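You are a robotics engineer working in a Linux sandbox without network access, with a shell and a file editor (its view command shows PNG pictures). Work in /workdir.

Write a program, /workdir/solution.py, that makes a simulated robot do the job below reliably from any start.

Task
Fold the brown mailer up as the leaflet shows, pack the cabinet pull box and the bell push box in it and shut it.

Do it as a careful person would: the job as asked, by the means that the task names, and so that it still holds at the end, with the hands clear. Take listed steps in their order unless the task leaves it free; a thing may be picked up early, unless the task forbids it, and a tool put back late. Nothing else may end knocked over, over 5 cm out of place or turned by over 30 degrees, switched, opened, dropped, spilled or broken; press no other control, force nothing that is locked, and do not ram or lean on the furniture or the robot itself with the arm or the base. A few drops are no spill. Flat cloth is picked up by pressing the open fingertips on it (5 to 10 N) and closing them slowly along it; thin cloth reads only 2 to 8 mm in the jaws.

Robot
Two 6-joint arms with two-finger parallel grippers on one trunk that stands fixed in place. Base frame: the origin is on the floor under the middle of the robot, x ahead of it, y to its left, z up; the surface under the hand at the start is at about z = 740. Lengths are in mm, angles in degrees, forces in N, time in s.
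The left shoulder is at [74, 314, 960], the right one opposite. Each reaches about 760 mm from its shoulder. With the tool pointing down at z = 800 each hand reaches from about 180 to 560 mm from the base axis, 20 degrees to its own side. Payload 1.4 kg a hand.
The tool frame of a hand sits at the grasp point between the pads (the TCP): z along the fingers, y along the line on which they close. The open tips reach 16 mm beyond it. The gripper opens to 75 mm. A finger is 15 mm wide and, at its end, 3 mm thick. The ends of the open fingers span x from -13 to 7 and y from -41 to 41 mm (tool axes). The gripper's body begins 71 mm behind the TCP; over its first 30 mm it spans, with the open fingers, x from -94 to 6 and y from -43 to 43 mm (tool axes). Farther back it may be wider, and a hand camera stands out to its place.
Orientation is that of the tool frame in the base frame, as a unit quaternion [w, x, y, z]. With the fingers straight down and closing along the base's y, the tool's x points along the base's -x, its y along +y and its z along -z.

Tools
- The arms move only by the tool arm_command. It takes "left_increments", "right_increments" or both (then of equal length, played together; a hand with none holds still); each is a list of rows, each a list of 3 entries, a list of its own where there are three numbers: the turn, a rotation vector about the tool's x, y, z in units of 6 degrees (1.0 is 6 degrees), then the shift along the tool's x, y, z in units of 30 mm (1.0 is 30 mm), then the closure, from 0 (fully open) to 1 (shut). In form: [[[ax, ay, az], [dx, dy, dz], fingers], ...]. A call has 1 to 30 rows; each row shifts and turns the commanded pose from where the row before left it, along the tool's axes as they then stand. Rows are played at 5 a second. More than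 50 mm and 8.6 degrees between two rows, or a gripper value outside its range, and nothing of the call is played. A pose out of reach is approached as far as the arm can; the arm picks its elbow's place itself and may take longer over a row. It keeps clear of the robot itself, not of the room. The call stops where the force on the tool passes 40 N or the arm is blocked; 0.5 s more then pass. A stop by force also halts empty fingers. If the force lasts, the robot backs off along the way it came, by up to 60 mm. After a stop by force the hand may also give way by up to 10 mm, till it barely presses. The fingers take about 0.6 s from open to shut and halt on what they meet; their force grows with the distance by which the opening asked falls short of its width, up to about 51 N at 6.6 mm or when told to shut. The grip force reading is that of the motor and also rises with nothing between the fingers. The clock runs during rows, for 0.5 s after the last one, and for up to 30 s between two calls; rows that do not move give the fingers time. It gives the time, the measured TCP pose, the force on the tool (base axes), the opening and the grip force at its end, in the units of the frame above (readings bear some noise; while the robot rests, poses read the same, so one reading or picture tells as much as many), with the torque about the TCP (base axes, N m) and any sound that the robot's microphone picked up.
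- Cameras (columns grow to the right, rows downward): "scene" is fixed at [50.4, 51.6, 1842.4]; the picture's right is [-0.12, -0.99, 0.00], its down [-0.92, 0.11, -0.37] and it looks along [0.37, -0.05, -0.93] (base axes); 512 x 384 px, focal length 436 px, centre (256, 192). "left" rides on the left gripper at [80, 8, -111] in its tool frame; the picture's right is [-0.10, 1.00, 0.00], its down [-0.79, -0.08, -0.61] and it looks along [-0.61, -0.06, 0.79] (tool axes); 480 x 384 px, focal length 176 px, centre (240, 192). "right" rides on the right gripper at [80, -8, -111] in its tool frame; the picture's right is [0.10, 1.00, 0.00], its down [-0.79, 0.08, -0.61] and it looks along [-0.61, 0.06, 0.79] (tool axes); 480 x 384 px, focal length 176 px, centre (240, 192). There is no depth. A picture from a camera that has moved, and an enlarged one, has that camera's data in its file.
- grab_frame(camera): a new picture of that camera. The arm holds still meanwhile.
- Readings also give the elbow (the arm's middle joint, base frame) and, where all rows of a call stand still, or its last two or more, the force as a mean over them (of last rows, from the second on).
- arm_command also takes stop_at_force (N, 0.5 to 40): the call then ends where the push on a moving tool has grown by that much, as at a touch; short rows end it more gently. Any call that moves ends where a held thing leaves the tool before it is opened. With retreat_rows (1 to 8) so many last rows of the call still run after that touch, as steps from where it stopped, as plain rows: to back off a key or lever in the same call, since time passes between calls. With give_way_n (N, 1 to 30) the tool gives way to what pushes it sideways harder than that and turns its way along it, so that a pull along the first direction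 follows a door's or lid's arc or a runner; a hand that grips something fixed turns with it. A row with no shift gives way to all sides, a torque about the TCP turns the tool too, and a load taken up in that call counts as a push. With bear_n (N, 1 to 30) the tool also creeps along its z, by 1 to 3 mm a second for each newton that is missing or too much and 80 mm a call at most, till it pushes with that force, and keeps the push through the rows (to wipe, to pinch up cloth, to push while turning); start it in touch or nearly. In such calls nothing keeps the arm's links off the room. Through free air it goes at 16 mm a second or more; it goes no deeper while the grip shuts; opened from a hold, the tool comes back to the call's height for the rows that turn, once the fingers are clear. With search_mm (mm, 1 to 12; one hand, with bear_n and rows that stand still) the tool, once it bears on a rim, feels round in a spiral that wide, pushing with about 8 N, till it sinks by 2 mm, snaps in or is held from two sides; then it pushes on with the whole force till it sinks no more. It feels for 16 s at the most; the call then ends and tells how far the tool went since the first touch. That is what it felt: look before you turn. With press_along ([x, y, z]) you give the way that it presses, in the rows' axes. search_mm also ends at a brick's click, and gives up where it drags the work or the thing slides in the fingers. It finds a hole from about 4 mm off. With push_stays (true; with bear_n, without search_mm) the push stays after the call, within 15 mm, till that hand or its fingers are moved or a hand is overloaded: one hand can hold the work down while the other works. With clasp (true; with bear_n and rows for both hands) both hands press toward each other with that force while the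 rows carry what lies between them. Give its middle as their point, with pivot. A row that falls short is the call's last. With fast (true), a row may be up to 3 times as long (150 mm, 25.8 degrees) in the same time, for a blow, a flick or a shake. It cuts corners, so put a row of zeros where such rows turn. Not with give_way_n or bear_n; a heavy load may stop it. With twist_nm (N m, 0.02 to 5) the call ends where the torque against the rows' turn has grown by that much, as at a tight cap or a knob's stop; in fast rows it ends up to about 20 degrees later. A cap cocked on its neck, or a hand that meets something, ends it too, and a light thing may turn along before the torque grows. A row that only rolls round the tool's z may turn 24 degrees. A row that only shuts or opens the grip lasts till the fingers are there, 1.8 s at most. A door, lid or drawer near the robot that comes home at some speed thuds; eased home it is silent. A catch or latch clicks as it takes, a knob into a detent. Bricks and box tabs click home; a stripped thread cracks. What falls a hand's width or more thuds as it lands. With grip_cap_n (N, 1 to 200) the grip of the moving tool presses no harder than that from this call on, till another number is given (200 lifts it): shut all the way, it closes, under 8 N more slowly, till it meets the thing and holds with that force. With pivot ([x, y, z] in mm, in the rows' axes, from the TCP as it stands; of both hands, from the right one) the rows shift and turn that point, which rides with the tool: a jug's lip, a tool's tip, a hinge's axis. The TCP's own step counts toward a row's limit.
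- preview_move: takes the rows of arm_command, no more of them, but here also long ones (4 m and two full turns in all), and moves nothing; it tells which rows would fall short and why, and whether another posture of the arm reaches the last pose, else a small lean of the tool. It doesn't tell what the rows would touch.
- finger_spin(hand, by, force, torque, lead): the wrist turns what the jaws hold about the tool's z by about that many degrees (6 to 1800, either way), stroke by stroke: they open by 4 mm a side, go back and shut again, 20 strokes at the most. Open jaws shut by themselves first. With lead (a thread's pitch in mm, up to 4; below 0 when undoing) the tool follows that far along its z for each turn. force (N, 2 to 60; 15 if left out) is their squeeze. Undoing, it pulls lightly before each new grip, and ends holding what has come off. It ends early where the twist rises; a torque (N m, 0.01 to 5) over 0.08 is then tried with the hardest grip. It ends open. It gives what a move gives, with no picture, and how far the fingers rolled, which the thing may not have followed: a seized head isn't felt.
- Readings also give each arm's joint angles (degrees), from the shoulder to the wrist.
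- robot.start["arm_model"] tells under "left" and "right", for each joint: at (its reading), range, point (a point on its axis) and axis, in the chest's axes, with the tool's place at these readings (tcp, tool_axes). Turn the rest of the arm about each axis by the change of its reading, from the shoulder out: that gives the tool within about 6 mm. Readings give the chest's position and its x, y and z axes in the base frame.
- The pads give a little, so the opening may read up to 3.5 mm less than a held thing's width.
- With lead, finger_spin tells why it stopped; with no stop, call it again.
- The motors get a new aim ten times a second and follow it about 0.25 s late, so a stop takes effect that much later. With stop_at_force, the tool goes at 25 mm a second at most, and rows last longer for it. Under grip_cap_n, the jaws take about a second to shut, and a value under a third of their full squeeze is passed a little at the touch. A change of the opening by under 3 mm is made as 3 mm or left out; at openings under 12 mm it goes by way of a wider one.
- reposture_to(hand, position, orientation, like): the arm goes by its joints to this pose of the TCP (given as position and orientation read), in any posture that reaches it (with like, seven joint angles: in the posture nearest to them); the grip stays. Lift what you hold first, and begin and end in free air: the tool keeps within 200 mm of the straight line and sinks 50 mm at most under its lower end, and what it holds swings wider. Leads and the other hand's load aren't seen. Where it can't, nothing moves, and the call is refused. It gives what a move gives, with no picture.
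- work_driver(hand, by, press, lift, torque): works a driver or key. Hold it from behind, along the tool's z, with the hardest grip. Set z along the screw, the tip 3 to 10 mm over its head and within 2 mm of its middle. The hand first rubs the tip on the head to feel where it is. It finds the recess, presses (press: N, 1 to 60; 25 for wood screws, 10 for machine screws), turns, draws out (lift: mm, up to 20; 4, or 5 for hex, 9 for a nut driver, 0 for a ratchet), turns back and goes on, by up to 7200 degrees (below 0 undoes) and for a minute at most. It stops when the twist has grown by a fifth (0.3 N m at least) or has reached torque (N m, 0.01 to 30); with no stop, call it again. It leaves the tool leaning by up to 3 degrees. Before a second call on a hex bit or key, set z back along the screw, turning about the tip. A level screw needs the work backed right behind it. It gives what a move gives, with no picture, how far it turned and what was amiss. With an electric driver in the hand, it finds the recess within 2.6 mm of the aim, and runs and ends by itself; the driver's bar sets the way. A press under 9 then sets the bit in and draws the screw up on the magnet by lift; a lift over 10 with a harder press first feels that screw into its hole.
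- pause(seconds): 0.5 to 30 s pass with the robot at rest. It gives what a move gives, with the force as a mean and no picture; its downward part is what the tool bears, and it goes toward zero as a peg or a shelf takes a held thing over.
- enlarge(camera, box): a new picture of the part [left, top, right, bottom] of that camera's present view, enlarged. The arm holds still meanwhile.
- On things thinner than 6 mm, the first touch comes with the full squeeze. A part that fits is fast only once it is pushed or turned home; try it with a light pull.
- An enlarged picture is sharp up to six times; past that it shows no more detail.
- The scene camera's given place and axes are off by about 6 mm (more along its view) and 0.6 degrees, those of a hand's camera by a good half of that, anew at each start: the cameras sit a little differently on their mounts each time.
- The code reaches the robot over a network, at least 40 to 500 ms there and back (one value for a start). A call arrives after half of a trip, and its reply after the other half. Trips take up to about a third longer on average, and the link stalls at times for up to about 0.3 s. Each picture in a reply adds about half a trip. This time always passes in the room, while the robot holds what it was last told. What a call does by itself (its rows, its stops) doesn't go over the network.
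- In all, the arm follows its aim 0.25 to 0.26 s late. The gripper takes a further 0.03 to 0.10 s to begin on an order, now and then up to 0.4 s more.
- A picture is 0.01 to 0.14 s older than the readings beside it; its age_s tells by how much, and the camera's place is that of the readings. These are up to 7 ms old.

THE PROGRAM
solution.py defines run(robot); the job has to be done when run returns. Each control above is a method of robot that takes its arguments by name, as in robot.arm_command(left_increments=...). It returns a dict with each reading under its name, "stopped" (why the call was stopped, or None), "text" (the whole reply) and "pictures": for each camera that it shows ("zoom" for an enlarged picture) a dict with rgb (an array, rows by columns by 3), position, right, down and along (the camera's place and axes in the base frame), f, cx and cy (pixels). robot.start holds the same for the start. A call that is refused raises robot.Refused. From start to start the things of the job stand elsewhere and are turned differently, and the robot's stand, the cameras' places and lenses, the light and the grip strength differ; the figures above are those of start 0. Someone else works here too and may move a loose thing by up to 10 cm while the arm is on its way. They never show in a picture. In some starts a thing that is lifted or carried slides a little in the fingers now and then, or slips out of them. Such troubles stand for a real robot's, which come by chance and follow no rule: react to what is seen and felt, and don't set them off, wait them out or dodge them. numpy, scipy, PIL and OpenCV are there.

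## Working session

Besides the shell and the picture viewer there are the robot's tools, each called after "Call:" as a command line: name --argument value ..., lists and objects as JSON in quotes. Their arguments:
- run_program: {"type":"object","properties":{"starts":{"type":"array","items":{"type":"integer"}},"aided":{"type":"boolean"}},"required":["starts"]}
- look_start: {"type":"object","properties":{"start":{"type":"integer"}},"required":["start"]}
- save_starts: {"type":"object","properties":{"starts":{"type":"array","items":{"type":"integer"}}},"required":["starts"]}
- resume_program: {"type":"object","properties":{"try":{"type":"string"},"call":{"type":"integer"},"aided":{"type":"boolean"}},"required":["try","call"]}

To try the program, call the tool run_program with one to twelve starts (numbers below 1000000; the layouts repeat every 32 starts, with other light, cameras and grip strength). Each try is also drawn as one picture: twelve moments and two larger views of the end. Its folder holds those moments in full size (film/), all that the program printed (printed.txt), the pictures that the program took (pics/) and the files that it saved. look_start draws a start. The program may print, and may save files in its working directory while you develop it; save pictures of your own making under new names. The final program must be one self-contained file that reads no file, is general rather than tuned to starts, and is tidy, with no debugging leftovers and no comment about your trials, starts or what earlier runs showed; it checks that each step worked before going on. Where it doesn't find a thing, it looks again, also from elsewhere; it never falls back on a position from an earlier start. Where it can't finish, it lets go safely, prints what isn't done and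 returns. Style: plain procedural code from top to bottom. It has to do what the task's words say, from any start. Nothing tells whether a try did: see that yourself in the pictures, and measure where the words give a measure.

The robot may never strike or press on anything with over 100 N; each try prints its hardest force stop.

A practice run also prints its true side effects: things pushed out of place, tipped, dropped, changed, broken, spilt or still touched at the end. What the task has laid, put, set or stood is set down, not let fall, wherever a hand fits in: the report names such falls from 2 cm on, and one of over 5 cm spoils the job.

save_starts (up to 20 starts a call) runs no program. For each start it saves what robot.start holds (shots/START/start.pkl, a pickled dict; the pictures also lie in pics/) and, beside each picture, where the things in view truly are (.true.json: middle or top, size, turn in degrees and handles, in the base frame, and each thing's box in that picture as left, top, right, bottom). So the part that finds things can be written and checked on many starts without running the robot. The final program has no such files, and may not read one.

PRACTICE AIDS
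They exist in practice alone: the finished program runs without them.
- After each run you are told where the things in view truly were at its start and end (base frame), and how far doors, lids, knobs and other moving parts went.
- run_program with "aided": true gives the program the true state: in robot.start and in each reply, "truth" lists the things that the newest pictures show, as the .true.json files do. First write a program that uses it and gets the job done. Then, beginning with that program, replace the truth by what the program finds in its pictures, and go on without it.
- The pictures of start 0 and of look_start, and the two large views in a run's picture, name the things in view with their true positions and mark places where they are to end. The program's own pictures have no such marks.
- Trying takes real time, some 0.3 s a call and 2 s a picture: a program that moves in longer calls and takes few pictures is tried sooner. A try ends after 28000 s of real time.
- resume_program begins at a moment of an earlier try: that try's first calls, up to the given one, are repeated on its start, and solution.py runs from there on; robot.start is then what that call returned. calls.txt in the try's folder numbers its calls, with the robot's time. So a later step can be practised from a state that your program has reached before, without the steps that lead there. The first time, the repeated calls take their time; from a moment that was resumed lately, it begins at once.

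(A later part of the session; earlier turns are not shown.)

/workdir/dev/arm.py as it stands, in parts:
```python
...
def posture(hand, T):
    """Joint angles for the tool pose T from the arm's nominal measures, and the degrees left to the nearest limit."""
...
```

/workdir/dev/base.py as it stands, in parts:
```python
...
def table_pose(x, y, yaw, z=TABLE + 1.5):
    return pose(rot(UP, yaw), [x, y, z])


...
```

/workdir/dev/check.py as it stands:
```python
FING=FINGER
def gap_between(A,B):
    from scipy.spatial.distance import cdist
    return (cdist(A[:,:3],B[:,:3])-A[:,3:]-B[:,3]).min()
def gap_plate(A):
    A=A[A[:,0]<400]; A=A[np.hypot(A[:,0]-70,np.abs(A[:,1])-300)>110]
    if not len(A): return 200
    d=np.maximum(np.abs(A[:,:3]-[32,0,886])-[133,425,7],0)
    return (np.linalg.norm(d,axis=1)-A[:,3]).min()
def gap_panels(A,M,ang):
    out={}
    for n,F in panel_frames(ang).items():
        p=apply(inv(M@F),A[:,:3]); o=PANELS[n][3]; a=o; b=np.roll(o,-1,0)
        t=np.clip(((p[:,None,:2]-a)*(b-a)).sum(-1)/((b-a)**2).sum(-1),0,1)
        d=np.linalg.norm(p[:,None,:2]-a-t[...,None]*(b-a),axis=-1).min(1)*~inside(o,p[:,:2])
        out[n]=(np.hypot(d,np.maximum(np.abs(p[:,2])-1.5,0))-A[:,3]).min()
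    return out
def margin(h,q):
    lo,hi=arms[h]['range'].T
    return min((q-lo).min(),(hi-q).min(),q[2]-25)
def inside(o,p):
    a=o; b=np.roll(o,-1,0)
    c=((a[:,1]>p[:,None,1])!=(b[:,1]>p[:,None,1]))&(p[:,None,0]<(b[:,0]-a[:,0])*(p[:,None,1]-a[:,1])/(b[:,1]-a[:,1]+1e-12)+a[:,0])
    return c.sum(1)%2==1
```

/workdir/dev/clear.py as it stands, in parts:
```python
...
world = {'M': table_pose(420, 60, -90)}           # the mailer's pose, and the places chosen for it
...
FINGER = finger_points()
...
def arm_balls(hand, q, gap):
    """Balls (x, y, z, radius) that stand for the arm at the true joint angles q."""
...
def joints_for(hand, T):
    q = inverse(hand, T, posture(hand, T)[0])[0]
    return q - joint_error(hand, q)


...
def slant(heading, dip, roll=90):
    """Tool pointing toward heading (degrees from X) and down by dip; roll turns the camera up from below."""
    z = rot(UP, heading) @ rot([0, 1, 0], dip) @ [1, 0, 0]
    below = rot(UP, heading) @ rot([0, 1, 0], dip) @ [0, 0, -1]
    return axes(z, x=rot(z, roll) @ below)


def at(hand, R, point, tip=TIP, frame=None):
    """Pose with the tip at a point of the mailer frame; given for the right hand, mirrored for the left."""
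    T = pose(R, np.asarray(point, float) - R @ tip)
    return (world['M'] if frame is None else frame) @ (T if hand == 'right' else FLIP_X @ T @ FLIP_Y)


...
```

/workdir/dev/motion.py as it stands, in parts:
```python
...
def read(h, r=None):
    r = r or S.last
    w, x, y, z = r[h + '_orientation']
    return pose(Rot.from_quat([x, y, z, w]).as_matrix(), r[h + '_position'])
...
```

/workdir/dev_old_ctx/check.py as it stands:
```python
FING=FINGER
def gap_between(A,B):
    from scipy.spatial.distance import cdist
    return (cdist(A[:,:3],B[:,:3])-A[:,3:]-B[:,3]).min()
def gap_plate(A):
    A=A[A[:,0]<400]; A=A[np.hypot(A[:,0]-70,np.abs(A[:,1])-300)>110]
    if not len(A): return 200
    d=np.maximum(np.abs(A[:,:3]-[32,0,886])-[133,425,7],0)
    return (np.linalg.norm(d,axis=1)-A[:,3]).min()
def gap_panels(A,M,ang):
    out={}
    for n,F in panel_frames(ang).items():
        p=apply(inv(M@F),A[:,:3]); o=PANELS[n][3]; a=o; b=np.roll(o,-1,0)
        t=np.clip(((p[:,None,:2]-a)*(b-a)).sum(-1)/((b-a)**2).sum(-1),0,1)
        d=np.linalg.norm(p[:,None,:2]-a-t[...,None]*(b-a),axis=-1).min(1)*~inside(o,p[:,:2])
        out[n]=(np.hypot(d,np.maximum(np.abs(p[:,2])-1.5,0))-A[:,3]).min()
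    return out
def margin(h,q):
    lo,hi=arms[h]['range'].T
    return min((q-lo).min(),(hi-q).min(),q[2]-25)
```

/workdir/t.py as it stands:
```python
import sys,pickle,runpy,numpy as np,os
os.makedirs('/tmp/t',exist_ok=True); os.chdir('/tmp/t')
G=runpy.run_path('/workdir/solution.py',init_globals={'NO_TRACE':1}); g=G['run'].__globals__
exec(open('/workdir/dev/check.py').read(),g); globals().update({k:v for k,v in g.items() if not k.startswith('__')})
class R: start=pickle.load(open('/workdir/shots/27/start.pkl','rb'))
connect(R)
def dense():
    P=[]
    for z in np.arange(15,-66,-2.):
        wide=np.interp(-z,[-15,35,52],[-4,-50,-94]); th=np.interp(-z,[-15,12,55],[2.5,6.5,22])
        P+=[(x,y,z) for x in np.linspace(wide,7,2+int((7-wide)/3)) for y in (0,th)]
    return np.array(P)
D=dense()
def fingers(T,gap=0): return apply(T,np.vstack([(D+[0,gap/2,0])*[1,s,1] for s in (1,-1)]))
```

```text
truly, at the start (base frame, mm): brown mailer middle [477.0, 99.0, 741.0], turned 164.0 degrees; cabinet pull box middle [671.0, 368.0, 750.0], turned 0.0 degrees; brown mailer inside top [476.0, 95.0, 743.0], turned 164.0 degrees; bell push box middle [343.0, -254.0, 750.0], turned 126.0 degrees; brown mailer right lid wing middle [317.0, -52.0, 741.0], turned to 0.0 degrees (shut 90.0, open 0.0); brown mailer right back ear middle [334.0, 43.0, 741.0], turned to 0.0 degrees (shut 90.0, open 0.0); brown mailer lid middle [425.0, -82.0, 741.0], turned to -0.0 degrees (shut 90.0, open 0.0); brown mailer right wall top middle [315.0, 146.0, 741.0], turned to 0.0 degrees (shut 90.0, open 0.0); brown mailer right outer wall middle [350.0, 136.0, 741.0], turned to 0.0 degrees (shut 90.0, open 0.0); brown mailer back wall middle [451.0, 8.0, 741.0], turned to -0.0 degrees (shut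 90.0, open 0.0); brown mailer right inner wall middle [280.0, 156.0, 741.0], turned to 0.0 degrees (shut 90.0, open 0.0); brown mailer tuck flap middle [400.0, -168.0, 741.0], turned to -0.0 degrees (shut 90.0, open 0.0); brown mailer left lid wing middle [533.0, -113.0, 741.0], turned to 0.0 degrees (shut 90.0, open 0.0); brown mailer right front ear middle [385.0, 223.0, 741.0], turned to -0.0 degrees (shut 90.0, open 0.0); brown mailer left back ear middle [569.0, -25.0, 741.0], turned to 0.0 degrees (shut 90.0, open 0.0); brown mailer front wall middle [503.0, 190.0, 741.0], turned to 0.0 degrees (shut 90.0, open 0.0)
truly, at the end (base frame, mm): brown mailer middle [520.0, 13.0, 741.0], turned -88.0 degrees; cabinet pull box middle [555.0, 9.0, 753.0], turned -90.0 degrees; brown mailer inside top [524.0, 13.0, 743.0], turned -88.0 degrees; bell push box middle [493.0, 5.0, 753.0], turned -87.0 degrees; brown mailer left lid wing middle [581.0, 127.0, 869.0], turned to -3.1 degrees (shut 90.0, open 0.0); brown mailer tuck flap middle [584.0, 15.0, 958.0], turned to 0.2 degrees (shut 90.0, open 0.0); brown mailer left wall top middle [517.0, 108.0, 809.0], turned to 87.7 degrees (shut 90.0, open 0.0); brown mailer right lid wing middle [587.0, -97.0, 869.0], turned to 0.0 degrees (shut 90.0, open 0.0); brown mailer right wall top middle [523.0, -82.0, 809.0], turned to 88.4 degrees (shut 90.0, open 0.0); brown mailer lid middle [583.0, 15.0, 868.0], turned to -0.3 degrees (shut 90.0, open 0.0); brown mailer left outer wall middle [517.0, 112.0, 775.0], turned to 89.6 degrees (shut 90.0, open 0.0); brown mailer left inner wall middle [517.0, 105.0, 776.0], turned to 91.6 degrees (shut 90.0, open 0.0); brown mailer right outer wall middle [523.0, -85.0, 775.0],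 turned to 89.6 degrees (shut 90.0, open 0.0); brown mailer right inner wall middle [523.0, -78.0, 776.0], turned to 90.9 degrees (shut 90.0, open 0.0); brown mailer front wall middle [459.0, 11.0, 775.0], turned to 89.4 degrees (shut 90.0, open 0.0); brown mailer back wall middle [582.0, 15.0, 775.0], turned to 89.6 degrees (shut 90.0, open 0.0)
truly, parts that move: brown mailer right lid wing turns from 90 (shut) to 0 (open) degrees: 0 at the start, 0 to 0.1 on the way, 0 at the end; brown mailer right back ear turns from 90 (shut) to 0 (open) degrees: 0 at the start, -1.2 to 170 on the way, 89.5 at the end; brown mailer lid turns from 90 (shut) to 0 (open) degrees: -0 at the start, -0.4 to 7.8 on the way, -0.3 at the end; brown mailer right wall top turns from 90 (shut) to 0 (open) degrees: 0 at the start, 0 to 98.5 on the way, 88.4 at the end; brown mailer right outer wall turns from 90 (shut) to 0 (open) degrees: 0 at the start, 0 to 90.6 on the way, 89.6 at the end; brown mailer back wall turns from 90 (shut) to 0 (open) degrees: -0 at the start, -0 to 139.8 on the way, 89.6 at the end; brown mailer right inner wall turns from 90 (shut) to 0 (open) degrees: 0 at the start, 0 to 109.4 on the way, 90.9 at the end; brown mailer tuck flap turns from 90 (shut) to 0 (open) degrees: -0 at the start, -0 to 0.2 on the way, 0.2 at the end
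pack the bell push box: the bell push box is not in the fingers
UNFINISHED make room for the flap

start 76: the program ran to its end; ended at 1540 s after 877 calls; force stops 0; side effects: none; picture: runs/058_start76/film.png
truly, at the start (base frame, mm): brown mailer middle [552.0, 121.0, 741.0], turned 91.0 degrees; cabinet pull box middle [443.0, 459.0, 750.0], turned 90.0 degrees; brown mailer inside top [548.0, 121.0, 743.0], turned 91.0 degrees; bell push box middle [337.0, -103.0, 750.0], turned -112.0 degrees; brown mailer left lid wing middle [364.0, 6.0, 741.0], turned to 0.0 degrees (shut 90.0, open 0.0); brown mailer right lid wing middle [361.0, 230.0, 741.0], turned to 0.0 degrees (shut 90.0, open 0.0); brown mailer tuck flap middle [274.0, 117.0, 741.0], turned to -0.0 degrees (shut 90.0, open 0.0); brown mailer right back ear middle [456.0, 242.0, 741.0], turned to 0.0 degrees (shut 90.0, open 0.0); brown mailer lid middle [363.0, 118.0, 741.0], turned to -0.0 degrees (shut 90.0, open 0.0); brown mailer left back ear middle [460.0, -3.0, 741.0], turned to 0.0 degrees (shut 90.0, open 0.0); brown mailer back wall middle [457.0, 120.0, 741.0], turned to -0.0 degrees (shut 90.0, open 0.0); brown mailer right wall top middle [549.0, 290.0, 741.0], turned to 0.0 degrees (shut 90.0, open 0.0); brown mailer right outer wall middle [550.0, 253.0, 741.0], turned to 0.0 degrees (shut 90.0, open 0.0); brown mailer right inner wall middle [549.0, 326.0, 741.0], turned to 0.0 degrees (shut 90.0, open 0.0); brown mailer left outer wall middle [554.0, -11.0, 741.0], turned to 0.0 degrees (shut 90.0, open 0.0); brown mailer left wall top middle [554.0, -48.0, 741.0], turned to 0.0 degrees (shut 90.0, open 0.0)
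truly, at the end (base frame, mm): brown mailer middle [536.0, 7.0, 741.0], turned -90.0 degrees; cabinet pull box middle [571.0, 2.0, 753.0], turned -90.0 degrees; brown mailer inside top [540.0, 7.0, 743.0], turned -90.0 degrees; bell push box middle [510.0, 6.0, 753.0], turned -89.0 degrees; brown mailer right lid wing middle [597.0, -106.0, 869.0], turned to -0.0 degrees (shut 90.0, open 0.0); brown mailer tuck flap middle [598.0, 6.0, 958.0], turned to 0.4 degrees (shut 90.0, open 0.0); brown mailer left lid wing middle [600.0, 118.0, 869.0], turned to -3.2 degrees (shut 90.0, open 0.0); brown mailer right wall top middle [536.0, -89.0, 809.0], turned to 85.5 degrees (shut 90.0, open 0.0); brown mailer left wall top middle [537.0, 102.0, 808.0], turned to 93.9 degrees (shut 90.0, open 0.0); brown mailer right outer wall middle [536.0, -92.0, 775.0], turned to 89.6 degrees (shut 90.0, open 0.0); brown mailer right inner wall middle [536.0, -85.0, 776.0], turned to 93.9 degrees (shut 90.0, open 0.0); brown mailer lid middle [598.0, 6.0, 868.0], turned to -0.0 degrees (shut 90.0, open 0.0); brown mailer left outer wall middle [537.0, 105.0, 775.0], turned to 89.6 degrees (shut 90.0, open 0.0); brown mailer left inner wall middle [537.0, 98.0, 775.0], turned to 85.5 degrees (shut 90.0, open 0.0); brown mailer front wall middle [475.0, 7.0, 775.0], turned to 89.4 degrees (shut 90.0, open 0.0); brown mailer back wall middle [598.0, 6.0, 775.0], turned to 90.0 degrees (shut 90.0, open 0.0)
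truly, parts that move: brown mailer left lid wing turns from 90 (shut) to 0 (open) degrees: 0 at the start, -32.9 to 47.9 on the way, -3.2 at the end; brown mailer right lid wing turns from 90 (shut) to 0 (open) degrees: 0 at the start, 0 to 0.1 on the way, -0 at the end; brown mailer tuck flap turns from 90 (shut) to 0 (open) degrees: -0 at the start, -0 to 0.5 on the way, 0.4 at the end; brown mailer right back ear turns from 90 (shut) to 0 (open) degrees: 0 at the start, -1.1 to 169.4 on the way, 89.5 at the end; brown mailer lid turns from 90 (shut) to 0 (open) degrees: -0 at the start, -1.8 to 9.4 on the way, -0 at the end; brown mailer left back ear turns from 90 (shut) to 0 (open) degrees: 0 at the start, -7.1 to 169.8 on the way, 89.6 at the end; brown mailer back wall turns from 90 (shut) to 0 (open) degrees: -0 at the start, -0 to 139.5 on the way, 90 at the end; brown mailer right wall top turns from 90 (shut) to 0 (open) degrees: 0 at the start, 0 to 98.4 on the way, 85.5 at the end
set the bell push box aside: the bell push box has been moved
raise the front wall: the finger won't slide under
raise the front wall: the finger won't slide under
pack the cabinet pull box: stopped in row 5 (left hand): the held thing left the tool; the commanded pose is now the measured one
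UNFINISHED make room for the flap

start 81: the program ran to its end; ended at 1317 s after 721 calls; force stops 0; side effects: none; picture: runs/058_start81/film.png
truly, at the start (base frame, mm): brown mailer middle [384.0, -94.0, 741.0], turned 102.0 degrees; cabinet pull box middle [329.0, 207.0, 750.0], turned 31.0 degrees; brown mailer inside top [381.0, -95.0, 743.0], turned 102.0 degrees; bell push box middle [370.0, -428.0, 750.0], turned -163.0 degrees; brown mailer right back ear middle [268.0, 7.0, 741.0], turned to 0.0 degrees (shut 90.0, open 0.0); brown mailer left inner wall middle [426.0, -295.0, 741.0], turned to 0.0 degrees (shut 90.0, open 0.0); brown mailer right outer wall middle [358.0, 35.0, 741.0], turned to 0.0 degrees (shut 90.0, open 0.0); brown mailer right wall top middle [351.0, 72.0, 741.0], turned to 0.0 degrees (shut 90.0, open 0.0); brown mailer left wall top middle [418.0, -259.0, 741.0], turned to 0.0 degrees (shut 90.0, open 0.0); brown mailer left back ear middle [317.0, -233.0, 741.0], turned to 0.0 degrees (shut 90.0, open 0.0); brown mailer right inner wall middle [343.0, 107.0, 741.0], turned to 0.0 degrees (shut 90.0, open 0.0); brown mailer right lid wing middle [177.0, -22.0, 741.0], turned to 0.0 degrees (shut 90.0, open 0.0); brown mailer left outer wall middle [411.0, -223.0, 741.0], turned to 0.0 degrees (shut 90.0, open 0.0); brown mailer back wall middle [291.0, -113.0, 741.0], turned to -0.0 degrees (shut 90.0, open 0.0); brown mailer left lid wing middle [222.0, -242.0, 741.0], turned to 0.0 degrees (shut 90.0, open 0.0); brown mailer lid middle [200.0, -132.0, 741.0], turned to -0.0 degrees (shut 90.0, open 0.0)
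truly, at the end (base frame, mm): brown mailer middle [531.0, 20.0, 741.0], turned -82.0 degrees; cabinet pull box middle [565.0, 20.0, 753.0], turned -80.0 degrees; brown mailer inside top [534.0, 21.0, 743.0], turned -82.0 degrees; bell push box middle [505.0, 8.0, 753.0], turned -83.0 degrees; brown mailer left lid wing middle [579.0, 140.0, 869.0], turned to -3.8 degrees (shut 90.0, open 0.0); brown mailer tuck flap middle [594.0, 29.0, 958.0], turned to -0.0 degrees (shut 90.0, open 0.0); brown mailer left wall top middle [518.0, 114.0, 809.0], turned to 87.5 degrees (shut 90.0, open 0.0); brown mailer right wall top middle [543.0, -74.0, 809.0], turned to 82.4 degrees (shut 90.0, open 0.0); brown mailer right lid wing middle [608.0, -82.0, 869.0], turned to -1.3 degrees (shut 90.0, open 0.0); brown mailer right front ear middle [509.0, -79.0, 774.0], turned to 89.5 degrees (shut 90.0, open 0.0); brown mailer lid middle [593.0, 28.0, 868.0], turned to -0.1 degrees (shut 90.0, open 0.0); brown mailer left outer wall middle [517.0, 118.0, 775.0], turned to 89.6 degrees (shut 90.0, open 0.0); brown mailer left inner wall middle [518.0, 111.0, 776.0], turned to 91.9 degrees (shut 90.0, open 0.0); brown mailer right inner wall middle [543.0, -71.0, 776.0], turned to 96.9 degrees (shut 90.0, open 0.0); brown mailer right outer wall middle [544.0, -78.0, 775.0], turned to 89.6 degrees (shut 90.0, open 0.0); brown mailer front wall middle [469.0, 12.0, 775.0], turned to 89.4 degrees (shut 90.0, open 0.0)
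truly, parts that move: brown mailer right back ear turns from 90 (shut) to 0 (open) degrees: 0 at the start, -6.6 to 171.8 on the way, 89.6 at the end; brown mailer left inner wall turns from 90 (shut) to 0 (open) degrees: 0 at the start, 0 to 108.7 on the way, 91.9 at the end; brown mailer right outer wall turns from 90 (shut) to 0 (open) degrees: 0 at the start, -0.1 to 90.5 on the way, 89.6 at the end; brown mailer right wall top turns from 90 (shut) to 0 (open) degrees: 0 at the start, 0 to 99.1 on the way, 82.4 at the end; brown mailer left wall top turns from 90 (shut) to 0 (open) degrees: 0 at the start, -0.1 to 98.3 on the way, 87.5 at the end; brown mailer left back ear turns from 90 (shut) to 0 (open) degrees: 0 at the start, -6.6 to 172 on the way, 89.9 at the end; brown mailer right inner wall turns from 90 (shut) to 0 (open) degrees: 0 at the start, 0 to 109.7 on the way, 96.9 at the end; brown mailer right lid wing turns from 90 (shut) to 0 (open) degrees: 0 at the start, -1.9 to 0.1 on the way, -1.3 at the end
raise the front wall: the finger won't slide under
UNFINISHED make room for the flap

start 66: the program ran to its end; ended at 744 s after 350 calls; force stops 0; side effects: none; picture: runs/058_start66/film.png
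truly, at the start (base frame, mm): brown mailer middle [279.0, 56.0, 741.0], turned -102.0 degrees; cabinet pull box middle [412.0, 451.0, 750.0], turned -149.0 degrees; brown mailer inside top [282.0, 55.0, 743.0], turned -102.0 degrees; bell push box middle [397.0, -181.0, 750.0], turned -169.0 degrees; brown mailer left wall top middle [314.0, 221.0, 741.0], turned to 0.0 degrees (shut 90.0, open 0.0); brown mailer left inner wall middle [322.0, 256.0, 741.0], turned to 0.0 degrees (shut 90.0, open 0.0); brown mailer left outer wall middle [307.0, 185.0, 741.0], turned to 0.0 degrees (shut 90.0, open 0.0); brown mailer right outer wall middle [251.0, -73.0, 741.0], turned to 0.0 degrees (shut 90.0, open 0.0); brown mailer left back ear middle [396.0, 156.0, 741.0], turned to 0.0 degrees (shut 90.0, open 0.0); brown mailer right wall top middle [243.0, -109.0, 741.0], turned to 0.0 degrees (shut 90.0, open 0.0); brown mailer right back ear middle [344.0, -84.0, 741.0], turned to 0.0 degrees (shut 90.0, open 0.0); brown mailer right front ear middle [161.0, -44.0, 741.0], turned to -0.0 degrees (shut 90.0, open 0.0); brown mailer back wall middle [372.0, 36.0, 741.0], turned to -0.0 degrees (shut 90.0, open 0.0); brown mailer left front ear middle [213.0, 195.0, 741.0], turned to -0.0 degrees (shut 90.0, open 0.0); brown mailer front wall middle [186.0, 76.0, 741.0], turned to 0.0 degrees (shut 90.0, open 0.0); brown mailer right inner wall middle [235.0, -145.0, 741.0], turned to 0.0 degrees (shut 90.0, open 0.0)
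truly, at the end (base frame, mm): brown mailer middle [498.0, 220.0, 742.0], turned -51.0 degrees; cabinet pull box middle [380.0, 513.0, 750.0], turned -179.0 degrees; brown mailer inside top [501.0, 223.0, 743.0], turned -51.0 degrees; brown mailer left outer wall middle [415.0, 323.0, 742.0], turned to 0.0 degrees (shut 90.0, open 0.0); brown mailer left wall top middle [391.0, 351.0, 742.0], turned to -0.0 degrees (shut 90.0, open 0.0); brown mailer right front ear middle [504.0, 67.0, 749.0], turned to 0.0 degrees (shut 90.0, open 0.0); brown mailer front wall middle [426.0, 161.0, 749.0], turned to 13.4 degrees (shut 90.0, open 0.0); brown mailer left inner wall middle [368.0, 379.0, 742.0], turned to -0.0 degrees (shut 90.0, open 0.0); brown mailer left front ear middle [349.0, 256.0, 749.0], turned to -0.0 degrees (shut 90.0, open 0.0); brown mailer left back ear middle [493.0, 375.0, 742.0], turned to 0.2 degrees (shut 90.0, open 0.0); brown mailer back wall middle [572.0, 281.0, 742.0], turned to -0.0 degrees (shut 90.0, open 0.0); brown mailer right outer wall middle [582.0, 118.0, 742.0], turned to 0.0 degrees (shut 90.0, open 0.0); brown mailer left lid wing middle [575.0, 426.0, 750.0], turned to 19.6 degrees (shut 90.0, open 0.0); brown mailer right wall top middle [605.0, 90.0, 742.0], turned to -0.0 degrees (shut 90.0, open 0.0); brown mailer right inner wall middle [628.0, 62.0, 742.0], turned to -0.0 degrees (shut 90.0, open 0.0); brown mailer lid middle [644.0, 340.0, 742.0], turned to 0.1 degrees (shut 90.0, open 0.0)
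truly, parts that move: brown mailer left wall top turns from 90 (shut) to 0 (open) degrees: 0 at the start, 0 to 0 on the way, -0 at the end; brown mailer left inner wall turns from 90 (shut) to 0 (open) degrees: 0 at the start, 0 to 0 on the way, -0 at the end; brown mailer left outer wall turns from 90 (shut) to 0 (open) degrees: 0 at the start, 0 to 0.1 on the way, 0 at the end; brown mailer right outer wall turns from 90 (shut) to 0 (open) degrees: 0 at the start, 0 to 0.1 on the way, 0 at the end; brown mailer left back ear turns from 90 (shut) to 0 (open) degrees: 0 at the start, 0 to 0.2 on the way, 0.2 at the end; brown mailer right wall top turns from 90 (shut) to 0 (open) degrees: 0 at the start, 0 to 0 on the way, -0 at the end; brown mailer right back ear turns from 90 (shut) to 0 (open) degrees: 0 at the start, 0 to 0.1 on the way, 0.1 at the end; brown mailer right front ear turns from 90 (shut) to 0 (open) degrees: -0 at the start, -0 to 0.1 on the way, 0 at the end
lift the wing: the edge of the left wing was missed
raise the front wall: the finger won't slide under
raise the front wall: the finger won't slide under
raise the front wall: the finger won't slide under
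raise the front wall: the finger won't slide under
raise the front wall: the finger won't slide under
raise the front wall: the finger won't slide under
raise the front wall: the finger won't slide under
UNFINISHED raise the front wall

start 73: the program ran to its end; ended at 1566 s after 788 calls; force stops 0; side effects: none; picture: runs/058_start73/film.png
truly, at the start (base frame, mm): brown mailer middle [371.0, 84.0, 741.0], turned 179.0 degrees; cabinet pull box middle [496.0, 420.0, 750.0], turned 106.0 degrees; brown mailer inside top [371.0, 80.0, 743.0], turned 179.0 degrees; bell push box middle [451.0, -295.0, 750.0], turned 76.0 degrees; brown mailer lid middle [368.0, -104.0, 741.0], turned to -0.0 degrees (shut 90.0, open 0.0); brown mailer right lid wing middle [256.0, -102.0, 741.0], turned to 0.0 degrees (shut 90.0, open 0.0); brown mailer back wall middle [370.0, -11.0, 741.0], turned to -0.0 degrees (shut 90.0, open 0.0); brown mailer right back ear middle [247.0, -7.0, 741.0], turned to 0.0 degrees (shut 90.0, open 0.0); brown mailer tuck flap middle [366.0, -194.0, 741.0], turned to -0.0 degrees (shut 90.0, open 0.0); brown mailer left lid wing middle [480.0, -107.0, 741.0], turned to 0.0 degrees (shut 90.0, open 0.0); brown mailer left back ear middle [492.0, -12.0, 741.0], turned to 0.0 degrees (shut 90.0, open 0.0); brown mailer right outer wall middle [239.0, 87.0, 741.0], turned to -0.0 degrees (shut 90.0, open 0.0); brown mailer right wall top middle [203.0, 88.0, 741.0], turned to 0.0 degrees (shut 90.0, open 0.0); brown mailer right inner wall middle [166.0, 88.0, 741.0], turned to 0.0 degrees (shut 90.0, open 0.0); brown mailer left outer wall middle [503.0, 82.0, 741.0], turned to 0.0 degrees (shut 90.0, open 0.0);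 brown mailer front wall middle [373.0, 179.0, 741.0], turned to 0.0 degrees (shut 90.0, open 0.0)
truly, at the end (base frame, mm): brown mailer middle [556.0, 15.0, 741.0], turned -79.0 degrees; cabinet pull box middle [590.0, 16.0, 753.0], turned -80.0 degrees; brown mailer inside top [560.0, 16.0, 743.0], turned -79.0 degrees; bell push box middle [536.0, 12.0, 753.0], turned -81.0 degrees; brown mailer left lid wing middle [597.0, 137.0, 869.0], turned to -3.3 degrees (shut 90.0, open 0.0); brown mailer left wall top middle [538.0, 108.0, 809.0], turned to 86.0 degrees (shut 90.0, open 0.0); brown mailer tuck flap middle [616.0, 26.0, 958.0], turned to 0.3 degrees (shut 90.0, open 0.0); brown mailer right wall top middle [574.0, -79.0, 809.0], turned to 81.1 degrees (shut 90.0, open 0.0); brown mailer right lid wing middle [637.0, -84.0, 869.0], turned to 0.1 degrees (shut 90.0, open 0.0); brown mailer left outer wall middle [538.0, 112.0, 775.0], turned to 89.6 degrees (shut 90.0, open 0.0); brown mailer right front ear middle [540.0, -85.0, 774.0], turned to 89.6 degrees (shut 90.0, open 0.0); brown mailer left inner wall middle [539.0, 105.0, 776.0], turned to 93.4 degrees (shut 90.0, open 0.0); brown mailer lid middle [617.0, 26.0, 868.0], turned to 0.0 degrees (shut 90.0, open 0.0); brown mailer front wall middle [496.0, 3.0, 775.0], turned to 89.9 degrees (shut 90.0, open 0.0); brown mailer right inner wall middle [573.0, -75.0, 777.0], turned to 98.2 degrees (shut 90.0, open 0.0); brown mailer right outer wall middle [574.0, -82.0, 775.0], turned to 89.7 degrees (shut 90.0, open 0.0)
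truly, parts that move: brown mailer lid turns from 90 (shut) to 0 (open) degrees: -0 at the start, -1.6 to 9.7 on the way, 0 at the end; brown mailer right lid wing turns from 90 (shut) to 0 (open) degrees: 0 at the start, 0 to 0.1 on the way, 0.1 at the end; brown mailer back wall turns from 90 (shut) to 0 (open) degrees: -0 at the start, -0.1 to 140 on the way, 90 at the end; brown mailer right back ear turns from 90 (shut) to 0 (open) degrees: 0 at the start, -1.2 to 172 on the way, 89.6 at the end; brown mailer tuck flap turns from 90 (shut) to 0 (open) degrees: -0 at the start, -0 to 0.3 on the way, 0.3 at the end; brown mailer left lid wing turns from 90 (shut) to 0 (open) degrees: 0 at the start, -32.9 to 48 on the way, -3.3 at the end; brown mailer left back ear turns from 90 (shut) to 0 (open) degrees: 0 at the start, -8.1 to 170.1 on the way, 89.6 at the end; brown mailer right outer wall turns from 90 (shut) to 0 (open) degrees: -0 at the start, -0 to 90.6 on the way, 89.7 at the end
pack the bell push box: the bell push box has been moved
UNFINISHED make room for the flap

start 91: the program ran to its end; ended at 1526 s after 898 calls; force stops 1, the hardest at 40 N; side effects: none; picture: runs/058_start91/film.png
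truly, at the start (base frame, mm): brown mailer middle [400.0, 18.0, 741.0], turned -85.0 degrees; cabinet pull box middle [483.0, 303.0, 750.0], turned 154.0 degrees; brown mailer inside top [404.0, 18.0, 743.0], turned -85.0 degrees; bell push box middle [556.0, -218.0, 750.0], turned -144.0 degrees; brown mailer left inner wall middle [384.0, 223.0, 741.0], turned to 0.0 degrees (shut 90.0, open 0.0); brown mailer right inner wall middle [417.0, -186.0, 741.0], turned to 0.0 degrees (shut 90.0, open 0.0); brown mailer left wall top middle [387.0, 186.0, 741.0], turned to 0.0 degrees (shut 90.0, open 0.0); brown mailer right wall top middle [414.0, -150.0, 741.0], turned to 0.0 degrees (shut 90.0, open 0.0); brown mailer right front ear middle [317.0, -112.0, 741.0], turned to -0.0 degrees (shut 90.0, open 0.0); brown mailer left front ear middle [297.0, 133.0, 741.0], turned to -0.0 degrees (shut 90.0, open 0.0); brown mailer left outer wall middle [390.0, 150.0, 741.0], turned to 0.0 degrees (shut 90.0, open 0.0); brown mailer right outer wall middle [411.0, -113.0, 741.0], turned to 0.0 degrees (shut 90.0, open 0.0)
truly, at the end (base frame, mm): cabinet pull box middle [482.0, -23.0, 753.0], turned 94.0 degrees; brown mailer left wall top middle [438.0, 72.0, 809.0], turned to 86.5 degrees (shut 90.0, open 0.0); brown mailer right wall top middle [453.0, -118.0, 809.0], turned to 81.8 degrees (shut 90.0, open 0.0); brown mailer right front ear middle [419.0, -121.0, 774.0], turned to 89.6 degrees (shut 90.0, open 0.0); brown mailer left outer wall middle [438.0, 75.0, 775.0], turned to 89.6 degrees (shut 90.0, open 0.0); brown mailer left inner wall middle [438.0, 68.0, 776.0], turned to 92.9 degrees (shut 90.0, open 0.0); brown mailer right lid wing middle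 [453.0, -105.0, 782.0], turned to 102.3 degrees (shut 90.0, open 0.0); brown mailer right inner wall middle [453.0, -114.0, 776.0], turned to 97.5 degrees (shut 90.0, open 0.0); brown mailer right outer wall middle [453.0, -121.0, 775.0], turned to 89.6 degrees (shut 90.0, open 0.0); brown mailer lid middle [446.0, -23.0, 806.0], turned to 91.5 degrees (shut 90.0, open 0.0); brown mailer front wall middle [384.0, -28.0, 775.0], turned to 89.4 degrees (shut 90.0, open 0.0); brown mailer tuck flap middle [387.0, -28.0, 774.0], turned to 88.1 degrees (shut 90.0, open 0.0); brown mailer back wall middle [506.0, -18.0, 775.0], turned to 90.7 degrees (shut 90.0, open 0.0)
truly, parts that move: brown mailer left inner wall turns from 90 (shut) to 0 (open) degrees: 0 at the start, 0 to 109.5 on the way, 92.9 at the end; brown mailer right inner wall turns from 90 (shut) to 0 (open) degrees: 0 at the start, 0 to 111 on the way, 97.5 at the end; brown mailer left wall top turns from 90 (shut) to 0 (open) degrees: 0 at the start, 0 to 98 on the way, 86.5 at the end; brown mailer right wall top turns from 90 (shut) to 0 (open) degrees: 0 at the start, 0 to 98.2 on the way, 81.8 at the end; brown mailer right front ear turns from 90 (shut) to 0 (open) degrees: -0 at the start, -76.1 to 172 on the way, 89.6 at the end; brown mailer left front ear turns from 90 (shut) to 0 (open) degrees: -0 at the start, -77.6 to 166.8 on the way, 89.5 at the end; brown mailer left outer wall turns from 90 (shut) to 0 (open) degrees: 0 at the start, 0 to 90.4 on the way, 89.6 at the end; brown mailer right outer wall turns from 90 (shut) to 0 (open) degrees: 0 at the start, 0 to 90.5 on the way, 89.6 at the end
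roll the right side in: stopped in row 2 (left hand): the force on the tool passed its limit at 40 N (the readings are from after the stop); the commanded pose is now the measured one
shut the lid: the wing was missed
DONE

start 70: the program ran to its end; ended at 1659 s after 870 calls; force stops 0; side effects: none; picture: runs/058_start70/film.png
truly, at the start (base frame, mm): brown mailer middle [477.0, 23.0, 741.0], turned 144.0 degrees; cabinet pull box middle [504.0, 332.0, 750.0], turned -94.0 degrees; brown mailer inside top [475.0, 20.0, 743.0], turned 144.0 degrees; bell push box middle [514.0, -380.0, 750.0], turned 79.0 degrees; brown mailer right wall top middle [340.0, 122.0, 741.0], turned to 0.0 degrees (shut 90.0, open 0.0); brown mailer right inner wall middle [311.0, 144.0, 741.0], turned to 0.0 degrees (shut 90.0, open 0.0); brown mailer right outer wall middle [370.0, 101.0, 741.0], turned to 0.0 degrees (shut 90.0, open 0.0); brown mailer right back ear middle [323.0, 19.0, 741.0], turned to 0.0 degrees (shut 90.0, open 0.0); brown mailer right front ear middle [433.0, 171.0, 741.0], turned to -0.0 degrees (shut 90.0, open 0.0); brown mailer lid middle [367.0, -129.0, 741.0], turned to -0.0 degrees (shut 90.0, open 0.0); brown mailer right lid wing middle [276.0, -64.0, 741.0], turned to 0.0 degrees (shut 90.0, open 0.0); brown mailer tuck flap middle [314.0, -202.0, 741.0], turned to -0.0 degrees (shut 90.0, open 0.0); brown mailer back wall middle [421.0, -54.0, 741.0], turned to -0.0 degrees (shut 90.0, open 0.0); brown mailer left lid wing middle [457.0, -195.0, 741.0], turned to 0.0 degrees (shut 90.0, open 0.0); brown mailer front wall middle [533.0, 100.0, 741.0], turned to 0.0 degrees (shut 90.0, open 0.0); brown mailer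 left back ear middle [522.0, -124.0, 741.0], turned to 0.0 degrees (shut 90.0, open 0.0)
truly, at the end (base frame, mm): cabinet pull box middle [484.0, -5.0, 753.0], turned -87.0 degrees; brown mailer left wall top middle [442.0, 94.0, 809.0], turned to 87.0 degrees (shut 90.0, open 0.0); brown mailer right wall top middle [456.0, -96.0, 809.0], turned to 80.8 degrees (shut 90.0, open 0.0); brown mailer right front ear middle [422.0, -98.0, 774.0], turned to 89.6 degrees (shut 90.0, open 0.0); brown mailer left outer wall middle [442.0, 97.0, 775.0], turned to 89.6 degrees (shut 90.0, open 0.0); brown mailer right lid wing middle [456.0, -84.0, 781.0], turned to 99.0 degrees (shut 90.0, open 0.0); brown mailer left inner wall middle [442.0, 90.0, 776.0], turned to 92.4 degrees (shut 90.0, open 0.0); brown mailer right inner wall middle [456.0, -92.0, 777.0], turned to 98.5 degrees (shut 90.0, open 0.0); brown mailer right outer wall middle [456.0, -99.0, 775.0], turned to 89.7 degrees (shut 90.0, open 0.0); brown mailer lid middle [449.0, -1.0, 806.0], turned to 91.1 degrees (shut 90.0, open 0.0); brown mailer front wall middle [387.0, -5.0, 775.0], turned to 89.3 degrees (shut 90.0, open 0.0); brown mailer tuck flap middle [390.0, -5.0, 774.0], turned to 88.5 degrees (shut 90.0, open 0.0); brown mailer back wall middle [510.0, 4.0, 775.0], turned to 91.1 degrees (shut 90.0, open 0.0)
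truly, parts that move: brown mailer right wall top turns from 90 (shut) to 0 (open) degrees: 0 at the start, 0 to 98.4 on the way, 80.8 at the end; brown mailer right inner wall turns from 90 (shut) to 0 (open) degrees: 0 at the start, 0 to 110.8 on the way, 98.5 at the end; brown mailer right outer wall turns from 90 (shut) to 0 (open) degrees: 0 at the start, 0 to 90.5 on the way, 89.7 at the end; brown mailer right back ear turns from 90 (shut) to 0 (open) degrees: 0 at the start, -1.2 to 170.9 on the way, 89.6 at the end; brown mailer right front ear turns from 90 (shut) to 0 (open) degrees: -0 at the start, -77.9 to 172 on the way, 89.6 at the end; brown mailer lid turns from 90 (shut) to 0 (open) degrees: -0 at the start, -1.4 to 91.1 on the way, 91.1 at the end; brown mailer right lid wing turns from 90 (shut) to 0 (open) degrees: 0 at the start, -1.5 to 172 on the way, 99 at the end; brown mailer tuck flap turns from 90 (shut) to 0 (open) degrees: -0 at the start, -1.4 to 114.8 on the way, 88.5 at the end
set the cabinet pull box aside: the cabinet pull box is not in the fingers
DONE
```

```bash
cd /workdir
for s in 94 69; do echo == $s; grep -A16 -m1 "make room for the flap" runs/058_start$s/trace.txt | cut -c1-170; done; for s in 91 70; do echo == $s; grep -B3 -A8 -m1 "make room for the flap" runs/058_start$s/trace.txt | cut -c1-170; done
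```

```text
== 94
[make room for the flap @710 t=1287 cpu=52]
    . slid r tip=3,2,25 err=1,5,4 F=-7,-3,6 g=0 450,1,741,-92,0 LI=99 LT=80
    cabi true [489.  -7. 753.] -92.0 0 in box [ 5. 60. 12.] err [-24.   1.   0.] -2
    bell true [428.  -0. 753.] 86.0 0 in box [ 2. -2. 12.] err [-2.  2.  0.] 1
look #119 0.79 457,2,-91 
[make room for the flap @727 t=1315 cpu=54]
    . slid r tip=4,4,24 err=3,7,3 F=-6,-3,5 g=0 478,2,741,-89,0 LI=99 LT=80
    cabi true [518.  -4. 753.] -90.0 0 in box [ 5. 61. 12.] err [-53.  -2.   0.] -4
    bell true [457.   1. 753.] 88.0 0 in box [ 1.  0. 12.] err [-2.  0.  0.] 1
look #123 0.76 486,4,-89 
[make room for the flap @744 t=1344 cpu=56]
    . slid r tip=3,4,25 err=0,7,4 F=-8,-4,5 g=0 504,5,741,-87,0 LI=99 LT=80
    cabi true [545.   0. 753.] -88.0 0 in box [ 5. 59. 12.] err [-80.  -6.   0.] -6
    bell true [483.   2. 753.] 90.0 0 in box [ 2. -3. 12.] err [-1.  0.  0.] 3
look #127 0.74 512,7,-87 
[make room for the flap @761 t=1373 cpu=58]
    . slid r tip=5,0,24 err=2,3,3 F=-10,-4,6 g=0 529,6,741,-88,0 LI=99 LT=80
== 69
[make room for the flap @694 t=1340 cpu=48]
    . slid r tip=4,-3,23 err=-0,-0,2 F=-7,-2,5 g=0 440,2,741,-90,0 
    cabi true [482.   5. 753.] -92.0 0 in box [-0. 60. 12.] err [-24.   0.   0.] 0
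    bell true [417.   2. 753.] -89.0 0 in box [ 3. -5. 12.] err [-2.  1.  0.] 1
look #121 0.80 448,8,-90 
[make room for the flap @711 t=1371 cpu=49]
    . slid r tip=8,-1,23 err=3,2,2 F=-7,-2,6 g=0 468,5,741,-89,0 
    cabi true [510.   9. 753.] -90.0 0 in box [-0. 62. 12.] err [-52.  -4.   0.] -2
    bell true [446.   3. 753.] -87.0 0 in box [ 5. -2. 12.] err [-2.  2.  0.] 1
look #125 0.82 476,11,-88 
[make room for the flap @728 t=1403 cpu=51]
    . slid r tip=6,-4,23 err=1,-1,2 F=-8,-4,7 g=0 492,8,741,-89,0 
    cabi true [533.  12. 753.] -90.0 0 in box [ 2. 57. 12.] err [-75.  -7.   0.] -2
    bell true [470.   7. 753.] -87.0 0 in box [ 4. -6. 12.] err [-1.  1.  0.] 0
look #129 0.81 499,15,-88 
[make room for the flap @745 t=1434 cpu=52]
    . slid r tip=5,1,24 err=-1,4,3 F=-9,-3,5 g=0 520,13,741,-88,0 
== 91
    cabi true [470.   4. 753.] 92.0 0 in box [ 5. 34. 12.] err [3. 6. 0.] 2
    bell true [402.  -1. 753.] -87.0 0 in box [  8. -35.  12.] err [1. 2. 0.] 1
look #103 0.83 438,4,-88 
[make room for the flap @666 t=1144 cpu=53]
    . slid r tip=4,-1,23 err=2,2,2 F=-7,-3,7 g=0 460,4,741,-87,0 RI=98 RT=82
    cabi true [498.   8. 753.] 93.0 0 in box [-1. 60. 12.] err [-25.   2.   0.] 1
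    bell true [432.   3. 753.] -86.0 0 in box [ 1. -6. 12.] err [-1.  1.  0.] 0
look #107 0.82 466,8,-87 
[make room for the flap @683 t=1171 cpu=55]
    . slid r tip=5,-2,23 err=3,1,2 F=-8,-3,4 g=0 488,7,741,-88,0 RI=98 RT=82
    cabi true [525.  12. 753.] 92.0 0 in box [-1. 59. 12.] err [-52.  -2.   0.] 2
    bell true [460.   5. 753.] -86.0 0 in box [ 3. -6. 12.] err [-0.  2.  0.] 1
== 70
    cabi true [454.  -3. 753.] -87.0 0 in box [ 9. 33. 12.] err [4. 1. 0.] -2
    bell true [388.  -1. 753.] -85.0 0 in box [  6. -33.  12.] err [-0. -1.  0.] -1
look #113 0.80 421,-0,-88 LW=-3
[make room for the flap @690 t=1330 cpu=48]
    . slid r tip=-0,-2,23 err=-1,1,2 F=-8,-3,6 g=0 439,13,741,-86,0 RI=99 RT=81
    cabi true [481.   1. 753.] -86.0 0 in box [ 0. 60. 12.] err [-23.  -3.   0.] -3
    bell true [416.   3. 753.] -84.0 0 in box [-4. -5. 12.] err [-2. -1.  0.] -2
look #117 0.76 447,3,-87 flap=3
[make room for the flap @705 t=1359 cpu=50]
    . slid r tip=3,-2,23 err=3,1,2 F=-7,-4,6 g=0 456,18,741,-85,0 RI=99 RT=81
    cabi true [498.   6. 753.] -85.0 0 in box [-1. 51. 12.] err [-40.  -8.   0.] -4
    bell true [445.   5. 753.] -86.0 0 in box [-2. -2. 12.] err [-2.  0.  0.] -1
```

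```bash
cd /workdir; for s in 88 66 94 76 81 83 72 95 69 73 91 70; do echo == $s; grep "under.* r tip=6\|under.* r tip=7" runs/058_start$s/trace.txt | head -4 | cut -c1-110; done
```

```text
== 88
    . under r tip=64,-129,-1 err=-1,-12,-5 F=-6,-10,7 g=0 424,117,741,-55,0 front=9 LW=18
    . under again r tip=64,-129,0 err=-1,-12,-7 F=-2,-4,-3 g=0 424,117,741,-55,0 front=9 LW=18
    . under r tip=65,-129,-1 err=-0,-12,-5 F=-8,-10,10 g=0 435,131,741,-54,0 front=9 LW=18
    . under again r tip=65,-129,0 err=0,-12,-7 F=-2,-4,-1 g=0 435,131,741,-54,0 front=9 LW=18
== 66
    . under r tip=65,-130,-1 err=-0,-13,-5 F=-8,-9,8 g=0 411,105,741,-58,0 front=5 LW=20
    . under again r tip=65,-130,-1 err=-0,-13,-8 F=-4,-5,-0 g=0 411,105,741,-58,0 front=5 LW=20
    . under r tip=65,-129,-2 err=-0,-12,-6 F=-8,-9,8 g=0 424,120,741,-57,0 front=7 LW=20
    . under again r tip=65,-129,-1 err=-0,-12,-8 F=-2,-4,-2 g=0 424,120,741,-57,0 front=7 LW=20
== 94
    . under r tip=67,-126,1 err=2,-9,-3 F=-7,-6,6 g=0 415,131,741,-56,0 front=14 LW=18
    . under again r tip=66,-126,1 err=1,-9,-6 F=-4,-2,-3 g=0 415,131,741,-56,0 front=14 LW=18
    . under r tip=64,-125,1 err=-1,-8,-3 F=-6,-7,7 g=0 427,144,741,-55,0 front=15
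    . under again r tip=65,-125,1 err=-0,-8,-5 F=-3,-4,-3 g=0 427,144,741,-55,0 front=15
== 76
    . under r tip=67,-125,-1 err=2,-8,-5 F=-6,-7,6 g=0 420,100,741,-53,0 front=14 LW=18
    . under again r tip=68,-124,-0 err=3,-7,-7 F=-1,-4,-4 g=0 420,100,741,-53,0 front=15 LW=18
    . under r tip=67,-127,-1 err=2,-10,-5 F=-7,-9,8 g=0 431,113,741,-52,0 front=12 LW=18
    . under again r tip=67,-127,0 err=2,-10,-7 F=-3,-5,-3 g=0 431,113,741,-52,0 front=12 LW=18
== 81
    . under r tip=64,-124,-0 err=-1,-7,-4 F=-6,-7,6 g=0 419,109,741,-52,0 front=16 LW=20
    . under again r tip=65,-124,1 err=-0,-7,-6 F=-1,-3,-3 g=0 419,109,741,-52,0 front=16 LW=20
    . under r tip=65,-122,-0 err=-0,-5,-4 F=-4,-5,4 g=0 431,124,741,-51,0 front=18 LW=20
    . under again r tip=65,-122,1 err=-0,-5,-6 F=-0,-3,-3 g=0 431,124,741,-51,0 front=18 LW=20
== 83
    . under r tip=66,-126,-1 err=1,-9,-5 F=-7,-7,7 g=0 425,107,741,-55,0 front=14 LW=18
    . under again r tip=67,-125,1 err=2,-8,-6 F=-3,-4,-3 g=0 425,107,741,-55,0 front=15 LW=18
    . under r tip=66,-122,-1 err=1,-5,-5 F=-4,-5,4 g=0 437,122,741,-54,0 front=18 LW=18
    . under again r tip=66,-122,0 err=1,-5,-7 F=-1,-2,-4 g=0 437,122,741,-54,0 front=18 LW=18
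== 72
    . under r tip=68,-125,-0 err=3,-8,-4 F=-7,-10,7 g=0 427,169,741,-50,0 front=13
    . under again r tip=68,-124,1 err=3,-7,-6 F=-3,-5,-1 g=0 427,169,741,-50,0 front=13
    . under r tip=66,-120,1 err=1,-3,-3 F=-4,-4,4 g=0 436,184,741,-49,0 front=19
== 95
    . under r tip=66,-122,1 err=1,-5,-3 F=-4,-5,4 g=0 413,109,741,-56,0 front=16
== 69
    . under r tip=65,-121,-1 err=0,-4,-5 F=-4,-2,-2 g=0 412,107,741,-60,0 front=16 LW=18
    . under again r tip=66,-120,1 err=1,-3,-6 F=-2,-0,-4 g=0 412,107,741,-60,0 front=19 LW=18
== 73
    . under r tip=66,-124,2 err=1,-7,-2 F=-5,-6,5 g=0 423,99,741,-58,0 front=19 LW=20
    . under again r tip=66,-124,3 err=1,-7,-4 F=-3,-3,-3 g=0 423,99,741,-58,0 front=19 LW=20
== 91
    . under r tip=64,-122,-0 err=-1,-5,-4 F=-3,-3,-0 g=0 421,98,741,-60,0 front=16 LW=19
    . under again r tip=64,-122,1 err=-1,-5,-6 F=0,-0,-5 g=0 421,98,741,-60,0 front=18 LW=19
== 70
    . under r tip=64,-125,1 err=-1,-8,-3 F=-3,-4,4 g=0 404,121,741,-55,0 front=14
    . under again r tip=64,-124,2 err=-1,-7,-5 F=-2,-3,-4 g=0 404,121,741,-55,0 front=15
```

```bash
cd /workdir; for s in 88 66 94 76 81 83 72 95 69 73 91 70; do echo "$s $(grep -A5 -m1 "raise the front wall" runs/058_start$s/trace.txt | grep "touch\|edge\|prised\|look" | sed 's/    \. //; s/ l tip=/ /; s/ [0-9]*,[0-9]*,74[0-9],-[0-9]*,[0-9]//; s/LW=[0-9]*//; s/look #[0-9]* [0-9.]* [0-9,-]*//' | tr '\n' '|' | cut -c1-230)"; done
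cat > t2.py <<'E'
exec(open('/workdir/t.py').read())
for M in ((410,110,-56),(406,182,-48),(400,100,-61),(425,125,-52)):
  world['M']=table_pose(*M)
  for hd in (113,100,90,80):
    r=[]
    for dip,roll in ((33,90),(30,90),(33,-90)):
        Ts=[at('right',slant(hd,dip,roll),[65,y,z]) for y,z in ((-146,32),(-146,3),(-117,3))]
        Bs=[arm_balls('right',joints_for('right',T),0) for T in Ts]
        r.append((round(min(posture('right',T)[1] for T in Ts)),round(min(gap_plate(B) for B in Bs)),round(min((B[len(FINGER)*2:,2]-B[len(FINGER)*2:,3]).min() for B in Bs)-740)))
    print(M,hd,r)
print(slant(113,33).round(2))
E
python3 t2.py
```

```text
88 touch -25,-98,2 err=-1,-2,3 F=-1,3,15 g=75 |edge -28,-101,-1 err=-3,-6,1 F=-0,2,27 g=70 |prised -27,-76,12 err=-2,7,-15 F=-3,1,14 g=38 front=12| front=12 |
66 touch -29,-98,2 err=-4,-2,3 F=-1,2,14 g=75 |edge -32,-101,-1 err=-7,-5,1 F=-1,3,26 g=68 |prised -29,-78,16 err=-5,5,-11 F=-4,1,14 g=46 front=12| front=12 |
94 touch -23,-96,2 err=1,-0,3 F=2,1,16 g=75 |edge -27,-104,-1 err=-2,-9,1 F=-1,0,26 g=57 |prised -24,-73,1 err=1,10,-27 F=-3,-2,11 g=0 | |
76 touch -29,-97,3 err=-4,-2,4 F=1,2,18 g=75 |edge -31,-102,-1 err=-6,-6,2 F=-0,3,28 g=68 |prised -30,-84,22 err=-5,-1,-5 F=-6,1,20 g=63 front=46| front=17 |
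81 touch -25,-96,2 err=0,-1,3 F=1,2,15 g=74 |edge -28,-101,-1 err=-3,-5,1 F=-1,1,26 g=67 |prised -25,-84,23 err=0,-1,-5 F=-3,-1,18 g=63 front=46| front=17 |
83 touch -18,-94,3 err=7,1,4 F=0,0,12 g=75 |edge -21,-102,-1 err=4,-6,1 F=-0,0,24 g=65 |prised -19,-83,22 err=6,0,-5 F=-6,-3,19 g=63 front=46| front=17 |
72 touch -24,-95,2 err=0,-0,4 F=1,1,16 g=75 |edge -29,-102,-2 err=-4,-7,0 F=0,-0,24 g=66 |prised -25,-83,22 err=-0,-0,-5 F=-4,-3,17 g=63 front=46| front=17 |
95 touch -26,-97,2 err=-1,-1,4 F=-0,2,14 g=75 |edge -29,-102,-0 err=-4,-6,2 F=-0,0,25 g=66 |prised -27,-72,7 err=-2,11,-20 F=-4,0,14 g=20 front=3| front=3 |
69 touch -25,-97,3 err=-0,-2,4 F=2,2,18 g=75 |edge -29,-104,-1 err=-4,-9,1 F=-1,2,26 g=63 |prised -26,-84,23 err=-1,-1,-5 F=-5,-0,20 g=63 front=47| front=18 |
73 touch -26,-98,2 err=-1,-2,3 F=-0,1,17 g=75 |edge -31,-104,-3 err=-6,-8,-1 F=-3,2,27 g=65 |prised -27,-73,9 err=-2,10,-19 F=-2,-0,14 g=25 front=4| front=5 |
91 touch -26,-99,2 err=-1,-4,4 F=0,1,14 g=75 |edge -29,-103,-0 err=-4,-7,2 F=-0,2,24 g=68 |prised -28,-84,22 err=-3,-1,-5 F=-6,-0,18 g=63 front=46| front=18 |
70 touch -22,-95,3 err=3,1,4 F=0,0,15 g=75 |edge -24,-99,1 err=0,-4,3 F=0,2,25 g=65 |prised -22,-82,23 err=3,1,-4 F=-6,-0,20 g=63 front=46| front=17 |
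(410, 110, -56) 113 [(16, 19, 19), (8, 21, 14), (4, -38, 19)]
(410, 110, -56) 100 [(6, -6, 19), (-2, -10, 10), (8, -38, 19)]
(410, 110, -56) 90 [(4, -24, 19), (-4, -28, 5), (17, -38, 19)]
(410, 110, -56) 80 [(7, -37, 19), (0, -34, 13), (28, -38, 19)]
(406, 182, -48) 113 [(30, 39, 19), (24, 40, 14), (18, -6, 19)]
(406, 182, -48) 100 [(21, 30, 19), (14, 29, 14), (19, -24, 19)]
(406, 182, -48) 90 [(18, 12, 19), (11, 7, 14), (25, -33, 19)]
(406, 182, -48) 80 [(17, -5, 19), (12, -10, 14), (33, -38, 19)]
(400, 100, -61) 113 [(5, -8, 19), (-3, -12, 8), (0, -38, 19)]
(400, 100, -61) 100 [(-1, -35, 16), (-9, -33, -4), (10, -38, 19)]
(400, 100, -61) 90 [(1, -38, 19), (-7, -34, -1), (22, -38, 19)]
(400, 100, -61) 80 [(5, -38, 19), (2, -38, 14), (30, -35, 19)]
(425, 125, -52) 113 [(26, 44, 19), (19, 44, 14), (11, -10, 19)]
(425, 125, -52) 100 [(15, 27, 19), (8, 22, 14), (11, -26, 19)]
(425, 125, -52) 90 [(11, 6, 19), (3, 1, 14), (17, -33, 19)]
(425, 125, -52) 80 [(11, -10, 19), (4, -15, 14), (26, -36, 19)]
[[-0.9 -0.2 -0.3]
 [-0.4  0.5  0.8]
 [-0.   0.8 -0.5]]
```

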